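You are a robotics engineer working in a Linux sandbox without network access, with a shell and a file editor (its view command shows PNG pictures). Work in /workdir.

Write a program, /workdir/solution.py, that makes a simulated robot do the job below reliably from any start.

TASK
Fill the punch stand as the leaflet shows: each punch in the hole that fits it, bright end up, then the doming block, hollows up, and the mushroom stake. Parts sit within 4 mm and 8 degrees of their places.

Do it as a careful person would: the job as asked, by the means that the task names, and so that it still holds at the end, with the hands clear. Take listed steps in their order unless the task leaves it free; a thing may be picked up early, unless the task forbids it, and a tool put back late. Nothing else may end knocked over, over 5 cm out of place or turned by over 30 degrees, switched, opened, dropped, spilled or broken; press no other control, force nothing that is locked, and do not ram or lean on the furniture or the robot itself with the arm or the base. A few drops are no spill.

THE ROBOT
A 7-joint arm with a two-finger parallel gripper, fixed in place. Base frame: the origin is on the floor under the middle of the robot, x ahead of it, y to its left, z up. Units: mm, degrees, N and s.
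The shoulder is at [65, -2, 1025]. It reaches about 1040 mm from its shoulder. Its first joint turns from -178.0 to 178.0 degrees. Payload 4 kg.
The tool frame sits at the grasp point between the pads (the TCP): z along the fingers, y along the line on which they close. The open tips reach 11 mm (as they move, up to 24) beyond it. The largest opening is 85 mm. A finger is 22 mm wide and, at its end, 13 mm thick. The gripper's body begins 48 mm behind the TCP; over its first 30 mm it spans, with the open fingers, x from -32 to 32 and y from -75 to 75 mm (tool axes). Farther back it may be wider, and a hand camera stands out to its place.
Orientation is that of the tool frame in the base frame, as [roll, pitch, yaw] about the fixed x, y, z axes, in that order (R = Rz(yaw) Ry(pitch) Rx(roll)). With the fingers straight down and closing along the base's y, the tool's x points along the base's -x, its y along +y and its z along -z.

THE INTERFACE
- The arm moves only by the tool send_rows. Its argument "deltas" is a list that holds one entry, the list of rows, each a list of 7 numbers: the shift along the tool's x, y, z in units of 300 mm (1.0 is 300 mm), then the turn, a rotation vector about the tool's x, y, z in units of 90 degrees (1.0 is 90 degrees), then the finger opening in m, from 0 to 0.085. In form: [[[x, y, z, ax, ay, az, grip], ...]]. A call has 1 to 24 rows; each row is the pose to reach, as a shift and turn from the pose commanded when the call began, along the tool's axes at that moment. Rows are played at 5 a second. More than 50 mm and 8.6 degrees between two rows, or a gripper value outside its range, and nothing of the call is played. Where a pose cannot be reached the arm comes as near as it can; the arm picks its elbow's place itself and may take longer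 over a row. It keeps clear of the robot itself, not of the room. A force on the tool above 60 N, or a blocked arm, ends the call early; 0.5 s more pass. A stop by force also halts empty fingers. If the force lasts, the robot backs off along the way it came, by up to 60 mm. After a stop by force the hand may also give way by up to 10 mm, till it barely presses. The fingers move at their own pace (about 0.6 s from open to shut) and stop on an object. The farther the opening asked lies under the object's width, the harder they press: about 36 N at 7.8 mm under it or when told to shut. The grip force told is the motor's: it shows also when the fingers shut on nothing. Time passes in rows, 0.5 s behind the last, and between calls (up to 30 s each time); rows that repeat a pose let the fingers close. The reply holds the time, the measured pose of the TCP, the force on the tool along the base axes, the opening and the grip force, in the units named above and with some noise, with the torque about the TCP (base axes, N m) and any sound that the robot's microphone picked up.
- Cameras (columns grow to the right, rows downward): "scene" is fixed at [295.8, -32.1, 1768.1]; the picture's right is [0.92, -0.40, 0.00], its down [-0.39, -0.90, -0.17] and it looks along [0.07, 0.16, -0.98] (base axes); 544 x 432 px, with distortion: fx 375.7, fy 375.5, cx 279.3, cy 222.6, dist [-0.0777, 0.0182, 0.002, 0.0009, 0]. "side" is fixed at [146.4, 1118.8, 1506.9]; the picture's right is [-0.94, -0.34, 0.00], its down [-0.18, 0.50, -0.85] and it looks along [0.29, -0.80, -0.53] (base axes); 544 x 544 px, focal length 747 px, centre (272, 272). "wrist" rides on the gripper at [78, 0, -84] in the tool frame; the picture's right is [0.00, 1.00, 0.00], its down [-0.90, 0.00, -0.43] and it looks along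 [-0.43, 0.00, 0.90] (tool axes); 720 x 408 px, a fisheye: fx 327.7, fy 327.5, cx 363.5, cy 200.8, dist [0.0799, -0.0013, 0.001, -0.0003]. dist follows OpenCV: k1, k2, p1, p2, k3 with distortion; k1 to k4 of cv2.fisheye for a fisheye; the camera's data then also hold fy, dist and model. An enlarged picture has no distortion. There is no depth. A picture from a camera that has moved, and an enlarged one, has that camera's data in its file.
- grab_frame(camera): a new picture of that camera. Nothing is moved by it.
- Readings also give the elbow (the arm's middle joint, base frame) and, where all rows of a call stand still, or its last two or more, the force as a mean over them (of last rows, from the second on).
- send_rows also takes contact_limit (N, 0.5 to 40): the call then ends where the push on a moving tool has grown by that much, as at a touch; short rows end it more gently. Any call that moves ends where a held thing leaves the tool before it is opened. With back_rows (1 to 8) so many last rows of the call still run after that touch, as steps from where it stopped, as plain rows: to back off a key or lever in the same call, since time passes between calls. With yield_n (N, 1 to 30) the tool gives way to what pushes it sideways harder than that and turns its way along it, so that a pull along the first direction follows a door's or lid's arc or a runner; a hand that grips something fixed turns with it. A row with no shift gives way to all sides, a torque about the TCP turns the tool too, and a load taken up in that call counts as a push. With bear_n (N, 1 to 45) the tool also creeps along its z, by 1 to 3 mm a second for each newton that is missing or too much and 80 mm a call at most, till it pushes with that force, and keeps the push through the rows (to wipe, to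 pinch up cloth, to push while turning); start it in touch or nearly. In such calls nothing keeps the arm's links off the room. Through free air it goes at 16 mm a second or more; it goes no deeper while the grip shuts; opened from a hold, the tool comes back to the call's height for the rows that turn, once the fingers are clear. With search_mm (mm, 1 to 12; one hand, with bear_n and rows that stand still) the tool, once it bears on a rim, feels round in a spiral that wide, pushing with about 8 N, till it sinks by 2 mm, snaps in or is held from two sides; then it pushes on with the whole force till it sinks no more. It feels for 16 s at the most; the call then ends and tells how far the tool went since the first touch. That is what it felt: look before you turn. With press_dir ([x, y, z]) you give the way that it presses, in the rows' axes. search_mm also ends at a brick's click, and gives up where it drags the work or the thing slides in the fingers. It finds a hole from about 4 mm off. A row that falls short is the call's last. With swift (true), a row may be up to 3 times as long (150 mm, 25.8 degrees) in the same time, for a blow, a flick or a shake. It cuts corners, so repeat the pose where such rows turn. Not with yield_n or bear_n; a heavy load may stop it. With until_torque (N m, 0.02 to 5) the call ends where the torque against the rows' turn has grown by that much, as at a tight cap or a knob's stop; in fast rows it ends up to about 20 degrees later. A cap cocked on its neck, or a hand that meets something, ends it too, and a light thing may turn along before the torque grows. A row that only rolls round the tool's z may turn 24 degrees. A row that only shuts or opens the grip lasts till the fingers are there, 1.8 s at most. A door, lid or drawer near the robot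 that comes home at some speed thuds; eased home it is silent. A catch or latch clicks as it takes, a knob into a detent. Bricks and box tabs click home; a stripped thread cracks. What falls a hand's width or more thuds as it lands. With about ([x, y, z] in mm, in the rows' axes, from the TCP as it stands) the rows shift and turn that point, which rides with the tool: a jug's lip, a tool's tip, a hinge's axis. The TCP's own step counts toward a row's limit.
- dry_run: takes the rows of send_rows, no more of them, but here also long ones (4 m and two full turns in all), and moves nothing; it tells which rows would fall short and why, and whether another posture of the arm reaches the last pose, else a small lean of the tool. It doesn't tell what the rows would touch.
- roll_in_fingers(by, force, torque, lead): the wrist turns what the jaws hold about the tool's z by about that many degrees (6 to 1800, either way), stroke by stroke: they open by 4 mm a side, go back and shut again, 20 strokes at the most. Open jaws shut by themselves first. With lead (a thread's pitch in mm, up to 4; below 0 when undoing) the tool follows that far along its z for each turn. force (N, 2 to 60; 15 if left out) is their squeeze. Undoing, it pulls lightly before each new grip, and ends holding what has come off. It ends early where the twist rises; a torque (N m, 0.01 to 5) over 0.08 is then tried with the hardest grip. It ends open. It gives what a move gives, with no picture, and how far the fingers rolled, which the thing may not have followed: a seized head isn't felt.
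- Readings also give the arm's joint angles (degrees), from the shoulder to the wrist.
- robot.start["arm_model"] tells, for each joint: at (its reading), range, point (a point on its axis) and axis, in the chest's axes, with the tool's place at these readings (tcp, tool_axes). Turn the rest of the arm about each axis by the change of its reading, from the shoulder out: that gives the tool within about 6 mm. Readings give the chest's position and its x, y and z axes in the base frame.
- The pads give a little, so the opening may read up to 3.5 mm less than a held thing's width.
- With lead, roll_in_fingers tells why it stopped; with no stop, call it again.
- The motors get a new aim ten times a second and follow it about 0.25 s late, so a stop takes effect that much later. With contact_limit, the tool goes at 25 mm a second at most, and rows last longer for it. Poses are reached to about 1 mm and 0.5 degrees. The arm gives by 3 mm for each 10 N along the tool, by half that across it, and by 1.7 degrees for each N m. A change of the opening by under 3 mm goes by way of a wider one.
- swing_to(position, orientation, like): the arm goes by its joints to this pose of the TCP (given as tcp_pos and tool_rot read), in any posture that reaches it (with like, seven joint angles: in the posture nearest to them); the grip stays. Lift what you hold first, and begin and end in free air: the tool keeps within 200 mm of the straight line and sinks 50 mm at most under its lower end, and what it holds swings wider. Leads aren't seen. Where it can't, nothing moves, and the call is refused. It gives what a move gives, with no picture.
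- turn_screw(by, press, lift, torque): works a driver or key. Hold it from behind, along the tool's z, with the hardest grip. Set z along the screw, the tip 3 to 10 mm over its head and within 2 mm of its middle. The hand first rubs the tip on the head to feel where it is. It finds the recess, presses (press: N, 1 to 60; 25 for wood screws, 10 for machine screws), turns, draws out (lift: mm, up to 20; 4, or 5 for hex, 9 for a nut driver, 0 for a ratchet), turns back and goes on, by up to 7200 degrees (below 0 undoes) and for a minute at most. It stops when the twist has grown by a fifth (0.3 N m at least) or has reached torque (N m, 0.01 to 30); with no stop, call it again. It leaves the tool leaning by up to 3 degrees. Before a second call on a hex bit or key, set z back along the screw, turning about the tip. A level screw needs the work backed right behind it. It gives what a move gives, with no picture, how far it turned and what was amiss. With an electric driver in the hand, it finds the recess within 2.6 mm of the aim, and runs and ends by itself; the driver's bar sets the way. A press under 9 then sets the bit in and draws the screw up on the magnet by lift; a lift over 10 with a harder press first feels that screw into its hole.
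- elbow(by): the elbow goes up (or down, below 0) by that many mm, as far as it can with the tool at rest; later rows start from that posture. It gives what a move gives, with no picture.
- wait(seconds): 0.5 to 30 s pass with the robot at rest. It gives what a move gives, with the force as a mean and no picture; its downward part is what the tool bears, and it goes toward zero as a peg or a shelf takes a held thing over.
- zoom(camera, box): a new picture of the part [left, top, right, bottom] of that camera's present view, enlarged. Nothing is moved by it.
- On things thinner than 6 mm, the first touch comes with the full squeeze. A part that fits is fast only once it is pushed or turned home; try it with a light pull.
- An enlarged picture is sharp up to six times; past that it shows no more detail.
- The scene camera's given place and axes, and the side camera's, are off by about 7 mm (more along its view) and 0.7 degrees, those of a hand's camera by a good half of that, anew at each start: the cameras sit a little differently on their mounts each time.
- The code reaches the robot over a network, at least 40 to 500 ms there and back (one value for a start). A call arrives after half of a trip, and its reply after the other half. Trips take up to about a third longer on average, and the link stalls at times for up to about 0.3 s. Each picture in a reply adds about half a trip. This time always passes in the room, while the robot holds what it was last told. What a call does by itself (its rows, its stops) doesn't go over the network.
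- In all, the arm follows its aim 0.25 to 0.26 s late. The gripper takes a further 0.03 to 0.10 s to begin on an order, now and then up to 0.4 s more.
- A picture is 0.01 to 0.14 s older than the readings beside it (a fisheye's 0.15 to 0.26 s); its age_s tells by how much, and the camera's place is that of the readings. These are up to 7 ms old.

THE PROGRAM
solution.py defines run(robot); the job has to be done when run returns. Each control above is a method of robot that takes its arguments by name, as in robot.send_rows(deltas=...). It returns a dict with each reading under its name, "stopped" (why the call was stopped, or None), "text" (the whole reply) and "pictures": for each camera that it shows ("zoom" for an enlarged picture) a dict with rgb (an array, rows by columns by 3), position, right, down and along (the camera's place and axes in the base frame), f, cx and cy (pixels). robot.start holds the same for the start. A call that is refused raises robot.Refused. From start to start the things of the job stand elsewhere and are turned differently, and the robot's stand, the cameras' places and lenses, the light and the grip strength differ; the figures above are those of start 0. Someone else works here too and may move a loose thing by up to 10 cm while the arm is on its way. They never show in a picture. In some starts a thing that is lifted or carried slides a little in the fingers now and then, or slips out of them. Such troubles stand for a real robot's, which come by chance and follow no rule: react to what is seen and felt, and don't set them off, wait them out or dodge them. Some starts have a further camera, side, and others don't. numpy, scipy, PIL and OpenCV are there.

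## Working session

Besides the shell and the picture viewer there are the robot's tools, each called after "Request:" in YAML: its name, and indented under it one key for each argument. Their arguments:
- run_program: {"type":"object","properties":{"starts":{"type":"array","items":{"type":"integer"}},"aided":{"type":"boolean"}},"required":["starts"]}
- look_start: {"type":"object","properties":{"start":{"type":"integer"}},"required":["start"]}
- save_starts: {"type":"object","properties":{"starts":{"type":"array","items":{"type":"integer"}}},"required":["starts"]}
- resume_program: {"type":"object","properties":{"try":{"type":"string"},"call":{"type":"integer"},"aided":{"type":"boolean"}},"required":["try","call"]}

Start 0 reads:
t: 0.0
tcp_pos: [191.1, 387.1, 1053.9]
tool_rot: [-180.0, 0.0, -180.0]
force: [0.2, 0.8, 0.1]
ft_torque: [-0.02, -0.01, 0.0]
gripper_width: 85.2
gripper_force: 0.2
joint angles: [70.7, 14.1, -0.6, 88.7, 0.1, 77.2, 108.8]
elbow: [98.3, 94.0, 1430.6]
chest position: [0.1, -0.1, 1024.8]
chest axes: [[1.0, 0.0, 0.0], [0.0, 1.0, 0.0], [0.0, 0.0, 1.0]]
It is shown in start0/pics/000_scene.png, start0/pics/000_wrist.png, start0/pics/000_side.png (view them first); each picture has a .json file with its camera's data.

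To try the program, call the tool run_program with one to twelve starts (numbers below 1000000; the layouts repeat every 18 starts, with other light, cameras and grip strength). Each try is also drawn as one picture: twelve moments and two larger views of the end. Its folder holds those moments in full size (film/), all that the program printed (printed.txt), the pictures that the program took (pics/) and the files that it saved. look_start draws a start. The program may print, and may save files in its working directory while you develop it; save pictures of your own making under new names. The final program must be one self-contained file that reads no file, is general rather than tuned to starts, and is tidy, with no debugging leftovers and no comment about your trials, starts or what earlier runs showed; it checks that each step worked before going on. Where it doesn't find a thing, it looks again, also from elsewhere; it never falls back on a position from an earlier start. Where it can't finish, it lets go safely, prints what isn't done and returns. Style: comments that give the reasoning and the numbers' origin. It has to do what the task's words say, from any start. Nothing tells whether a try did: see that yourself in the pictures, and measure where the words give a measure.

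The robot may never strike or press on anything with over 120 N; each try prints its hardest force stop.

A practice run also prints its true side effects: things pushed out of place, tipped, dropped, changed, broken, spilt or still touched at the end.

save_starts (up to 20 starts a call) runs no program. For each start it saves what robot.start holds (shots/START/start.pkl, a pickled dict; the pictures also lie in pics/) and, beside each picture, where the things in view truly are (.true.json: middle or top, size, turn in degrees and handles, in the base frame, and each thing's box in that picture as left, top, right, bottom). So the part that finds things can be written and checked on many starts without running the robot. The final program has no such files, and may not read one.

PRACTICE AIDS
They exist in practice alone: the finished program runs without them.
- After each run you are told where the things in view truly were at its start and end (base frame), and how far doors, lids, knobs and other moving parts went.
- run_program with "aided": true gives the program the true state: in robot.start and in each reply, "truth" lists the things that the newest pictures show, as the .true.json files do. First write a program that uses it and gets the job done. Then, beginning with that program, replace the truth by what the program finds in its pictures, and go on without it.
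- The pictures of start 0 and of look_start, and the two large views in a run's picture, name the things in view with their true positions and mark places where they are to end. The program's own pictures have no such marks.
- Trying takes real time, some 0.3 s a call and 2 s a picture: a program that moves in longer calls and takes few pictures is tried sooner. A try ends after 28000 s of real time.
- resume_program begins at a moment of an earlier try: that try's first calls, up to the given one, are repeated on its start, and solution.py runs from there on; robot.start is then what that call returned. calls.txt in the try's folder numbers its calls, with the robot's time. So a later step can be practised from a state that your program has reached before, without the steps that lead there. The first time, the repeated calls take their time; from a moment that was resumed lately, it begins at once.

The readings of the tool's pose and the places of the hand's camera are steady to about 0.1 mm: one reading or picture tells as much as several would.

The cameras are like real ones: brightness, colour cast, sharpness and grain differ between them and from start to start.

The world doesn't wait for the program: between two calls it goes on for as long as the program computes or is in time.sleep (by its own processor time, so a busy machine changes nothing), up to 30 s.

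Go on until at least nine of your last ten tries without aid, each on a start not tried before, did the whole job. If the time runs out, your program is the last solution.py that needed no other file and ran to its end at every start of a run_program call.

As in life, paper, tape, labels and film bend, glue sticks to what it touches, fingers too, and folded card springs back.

```bash
cd /workdir; ls -laR . | head -50; for f in start0/pics/*.json; do echo $f; cat $f; echo; done; nproc; free -g; python3 -V
```

```text
.:
total 16
drwxr-xr-x  4 agent agent 4096 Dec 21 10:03 .
drwxr-xr-x 22 root  root  4096 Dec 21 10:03 ..
drwxr-xr-x  2 agent agent 4096 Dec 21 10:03 pics
drwxr-xr-x  3 agent agent 4096 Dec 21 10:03 start0

./pics:
total 8
drwxr-xr-x 2 agent agent 4096 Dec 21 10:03 .
drwxr-xr-x 4 agent agent 4096 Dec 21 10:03 ..

./start0:
total 12
drwxr-xr-x 3 agent agent 4096 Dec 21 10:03 .
drwxr-xr-x 4 agent agent 4096 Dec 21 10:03 ..
drwxr-xr-x 2 agent agent 4096 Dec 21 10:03 pics

./start0/pics:
total 1112
drwxr-xr-x 2 agent agent   4096 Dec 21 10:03 .
drwxr-xr-x 3 agent agent   4096 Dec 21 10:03 ..
-rw-r--r-- 1 agent agent    270 Jan  1  1970 000_scene.json
-rw-r--r-- 1 agent agent 336481 Jan  1  1970 000_scene.png
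-rw-r--r-- 1 agent agent    198 Jan  1  1970 000_side.json
-rw-r--r-- 1 agent agent 417613 Jan  1  1970 000_side.png
-rw-r--r-- 1 agent agent    271 Jan  1  1970 000_wrist.json
-rw-r--r-- 1 agent agent 359999 Jan  1  1970 000_wrist.png
start0/pics/000_scene.json
{"position": [295.8, -32.1, 1768.1], "right": [0.9178, -0.397, 0.0], "down": [-0.391, -0.9041, -0.1726], "along": [0.0685, 0.1584, -0.985], "f": 375.7, "cx": 279.3, "cy": 222.6, "fy": 375.5, "dist": [-0.0777, 0.0182, 0.002, 0.0009, 0], "model": "radial", "age_s": 0.097}
start0/pics/000_side.json
{"position": [146.4, 1118.8, 1506.9], "right": [-0.9393, -0.3432, 0.0], "down": [-0.1826, 0.4996, -0.8468], "along": [0.2906, -0.7954, -0.5319], "f": 747.3, "cx": 272.0, "cy": 272.0, "age_s": 0.108}
start0/pics/000_wrist.json
{"position": [113.8, 387.3, 1137.7], "right": [0.0014, 1.0, -0.0002], "down": [0.9028, -0.0011, 0.4301], "along": [0.4301, -0.0008, -0.9028], "f": 327.7, "cx": 363.5, "cy": 200.8, "fy": 327.5, "dist": [0.0799, -0.0013, 0.001, -0.0003], "model": "fisheye", "age_s": 0.205}
2
               total        used        free      shared  buff/cache   available
Mem:               3           0           3           0           0           3
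Swap:              0           0           0
Python 3.13.15
```

View /workdir/start0/pics/000_scene.png

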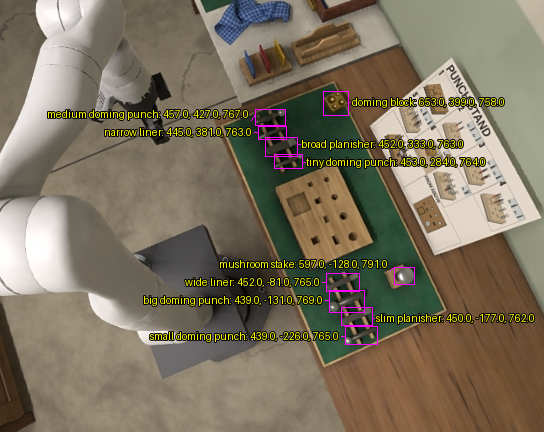

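View /workdir/start0/pics/000_wrist.png

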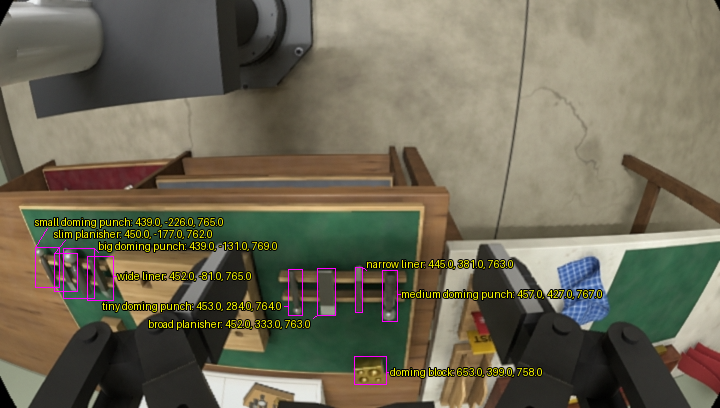

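View /workdir/start0/pics/000_side.png

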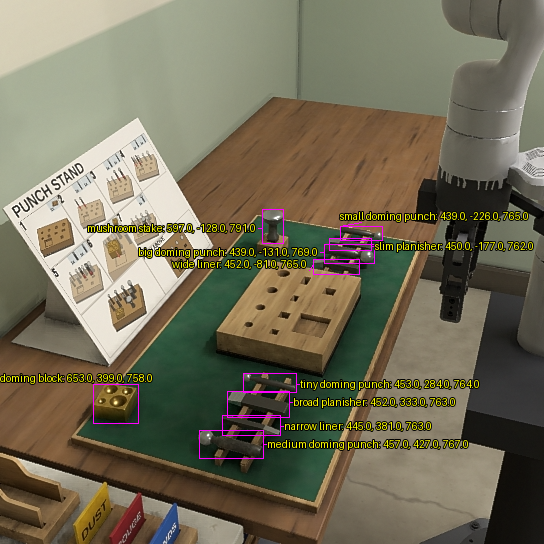

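Request:
save_starts:
  starts: [0,1,2,3,4,5,6,7,8,9,10,11,12,13,14,15,16,17]

```text
shots/0: start.pkl, pics/000_scene.true.json, pics/000_wrist.true.json, pics/000_side.true.json
shots/1: start.pkl, pics/000_scene.true.json, pics/000_wrist.true.json, pics/000_side.true.json
shots/2: start.pkl, pics/000_scene.true.json, pics/000_wrist.true.json, pics/000_side.true.json
shots/3: start.pkl, pics/000_scene.true.json, pics/000_wrist.true.json, pics/000_side.true.json
shots/4: start.pkl, pics/000_scene.true.json, pics/000_wrist.true.json, pics/000_side.true.json
shots/5: start.pkl, pics/000_scene.true.json, pics/000_wrist.true.json, pics/000_side.true.json
shots/6: start.pkl, pics/000_scene.true.json, pics/000_wrist.true.json, pics/000_side.true.json
shots/7: start.pkl, pics/000_scene.true.json, pics/000_wrist.true.json, pics/000_side.true.json
shots/8: start.pkl, pics/000_scene.true.json, pics/000_wrist.true.json, pics/000_side.true.json
shots/9: start.pkl, pics/000_scene.true.json, pics/000_wrist.true.json, pics/000_side.true.json
shots/10: start.pkl, pics/000_scene.true.json, pics/000_wrist.true.json, pics/000_side.true.json
shots/11: start.pkl, pics/000_scene.true.json, pics/000_wrist.true.json, pics/000_side.true.json
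shots/12: start.pkl, pics/000_scene.true.json, pics/000_wrist.true.json, pics/000_side.true.json
shots/13: start.pkl, pics/000_scene.true.json, pics/000_wrist.true.json, pics/000_side.true.json
shots/14: start.pkl, pics/000_scene.true.json, pics/000_wrist.true.json, pics/000_side.true.json
shots/15: start.pkl, pics/000_scene.true.json, pics/000_wrist.true.json, pics/000_side.true.json
shots/16: start.pkl, pics/000_scene.true.json, pics/000_wrist.true.json, pics/000_side.true.json
shots/17: start.pkl, pics/000_scene.true.json, pics/000_wrist.true.json, pics/000_side.true.json
```

```bash
cd /workdir; ls -R shots/0 shots/1; cat shots/0/pics/000_scene.true.json; echo; python3 -c "
import pickle
s=pickle.load(open('shots/0/start.pkl','rb'))
for k,v in s.items():
    if k=='pictures':
        for c,p in v.items():
            print(c,{a:(b if a!='rgb' else b.shape) for a,b in p.items()})
    else: print(k,':',v)
"; pip list 2>/dev/null
```

```text
shots/0:
pics
start.pkl

shots/0/pics:
000_scene.json
000_scene.png
000_scene.true.json
000_side.json
000_side.png
000_side.true.json
000_wrist.json
000_wrist.png
000_wrist.true.json

shots/1:
pics
start.pkl

shots/1/pics:
000_scene.json
000_scene.png
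000_scene.true.json
000_side.json
000_side.png
000_side.true.json
000_wrist.json
000_wrist.png
000_wrist.true.json
{"time_s": 0.0, "things": [{"name": "medium doming punch", "centre": [457.0, 427.0, 767.0], "size": [21.0, 21.0, 92.0], "yaw": -90.0, "tilt": 90, "foot_top_z": [755.0, 779.0], "box": [255, 109, 285, 125]}, {"name": "narrow liner", "centre": [445.0, 381.0, 763.0], "size": [9.0, 9.0, 85.0], "yaw": 90.0, "tilt": 90, "foot_top_z": [759.0, 768.0], "box": [258, 126, 286, 139]}, {"name": "broad planisher", "centre": [452.0, 333.0, 763.0], "size": [22.0, 9.0, 90.0], "yaw": -90.0, "tilt": 90, "foot_top_z": [759.0, 768.0], "box": [265, 137, 297, 156]}, {"name": "tiny doming punch", "centre": [453.0, 284.0, 764.0], "size": [13.0, 13.0, 85.0], "yaw": -90.0, "tilt": 90, "foot_top_z": [756.0, 772.0], "box": [274, 154, 302, 168]}, {"name": "wide liner", "centre": [452.0, -81.0, 765.0], "size": [13.0, 13.0, 90.0], "yaw": -90.0, "tilt": 90, "foot_top_z": [759.0, 772.0], "box": [326, 273, 359, 291]}, {"name": "big doming punch", "centre": [439.0, -131.0, 769.0], "size": [26.0, 26.0, 98.0], "yaw": 90.0, "tilt": 90, "foot_top_z": [754.0, 784.0], "box": [329, 290, 364, 312]}, {"name": "slim planisher", "centre": [450.0, -177.0, 762.0], "size": [16.0, 7.0, 85.0], "yaw": -90.0, "tilt": 90, "foot_top_z": [759.0, 766.0], "box": [341, 307, 372, 325]}, {"name": "small doming punch", "centre": [439.0, -226.0, 765.0], "size": [17.0, 17.0, 88.0], "yaw": 90.0, "tilt": 90, "foot_top_z": [755.0, 775.0], "box": [345, 326, 377, 344]}, {"name": "doming block", "centre": [653.0, 399.0, 758.0], "size": [50.0, 50.0, 26.0], "yaw": -82.0, "tilt": 0, "foot_top_z": [745.0, 771.0], "box": [323, 91, 348, 115]}, {"name": "mushroom stake", "centre": [597.0, -128.0, 791.0], "size": [42.0, 42.0, 85.0], "yaw":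 -90.0, "tilt": 0, "foot_top_z": [749.0, 834.0], "box": [394, 267, 414, 284]}]}
stopped : None
text : t: 0.0
tcp_pos: [191.1, 387.1, 1053.9]
tool_rot: [-180.0, 0.0, -180.0]
force: [0.2, 0.8, 0.1]
ft_torque: [-0.02, -0.01, 0.0]
gripper_width: 85.2
gripper_force: 0.2
joint angles: [70.7, 14.1, -0.6, 88.7, 0.1, 77.2, 108.8]
elbow: [98.3, 94.0, 1430.6]
chest position: [0.1, -0.1, 1024.8]
chest axes: [[1.0, 0.0, 0.0], [0.0, 1.0, 0.0], [0.0, 0.0, 1.0]]
t : 0.0
tcp_pos : [191.1, 387.1, 1053.9]
tool_rot : [-180.0, 0.0, -180.0]
force : [0.2, 0.8, 0.1]
ft_torque : [-0.02, -0.01, 0.0]
gripper_width : 85.2
gripper_force : 0.2
joint angles : [70.7, 14.1, -0.6, 88.7, 0.1, 77.2, 108.8]
elbow : [98.3, 94.0, 1430.6]
chest position : [0.1, -0.1, 1024.8]
chest axes : [[1.0, 0.0, 0.0], [0.0, 1.0, 0.0], [0.0, 0.0, 1.0]]
scene {'position': array([ 295.8,  -32.1, 1768.1]), 'right': array([ 0.9178, -0.397 ,  0.    ]), 'down': array([-0.391 , -0.9041, -0.1726]), 'along': array([ 0.0685,  0.1584, -0.985 ]), 'f': 375.7, 'cx': 279.3, 'cy': 222.6, 'fy': 375.5, 'dist': array([-0.0777,  0.0182,  0.002 ,  0.0009,  0.    ]), 'model': 'radial', 'age_s': 0.097, 'rgb': (432, 544, 3)}
wrist {'position': array([ 113.8,  387.3, 1137.7]), 'right': array([ 1.4e-03,  1.0e+00, -2.0e-04]), 'down': array([ 0.9028, -0.0011,  0.4301]), 'along': array([ 4.301e-01, -8.000e-04, -9.028e-01]), 'f': 327.7, 'cx': 363.5, 'cy': 200.8, 'fy': 327.5, 'dist': array([ 0.0799, -0.0013,  0.001 , -0.0003]), 'model': 'fisheye', 'age_s': 0.205, 'rgb': (408, 720, 3)}
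side {'position': array([ 146.4, 1118.8, 1506.9]), 'right': array([-0.9393, -0.3432,  0.    ]), 'down': array([-0.1826,  0.4996, -0.8468]), 'along': array([ 0.2906, -0.7954, -0.5319]), 'f': 747.3, 'cx': 272.0, 'cy': 272.0, 'age_s': 0.108, 'rgb': (544, 544, 3)}
arm_model : {'at': [70.66, 14.07, -0.57, 88.73, 0.14, 77.2, 108.75], 'range': [[-175.0, 175.0], [-126.0, 126.0], [-175.0, 175.0], [2.0, 145.0], [-175.0, 175.0], [-117.0, 117.0], [-175.0, 175.0]], 'point': [[60.0, 0.0, -128.4], [65.1, -1.8, 0.0], [88.0, 44.4, 204.1], [98.9, 94.7, 408.2], [158.2, 289.2, 362.0], [191.3, 387.1, 338.5], [191.1, 387.1, 171.1]], 'axis': [[0.0, 0.0, 1.0], [-0.9436, 0.3312, 0.0], [-0.0805, -0.2294, -0.97], [-0.9467, 0.322, 0.0024], [-0.3135, -0.9234, 0.2215], [-0.9469, 0.3215, 0.0], [0.0, -0.0001, 1.0]], 'slides': [False, False, False, False, False, False, False], 'tcp': [191.1, 387.1, 29.0], 'tool_axes': [[-1.0, 0.0, 0.0], [0.0, 1.0, 0.0001], [0.0, 0.0001, -1.0]]}
```

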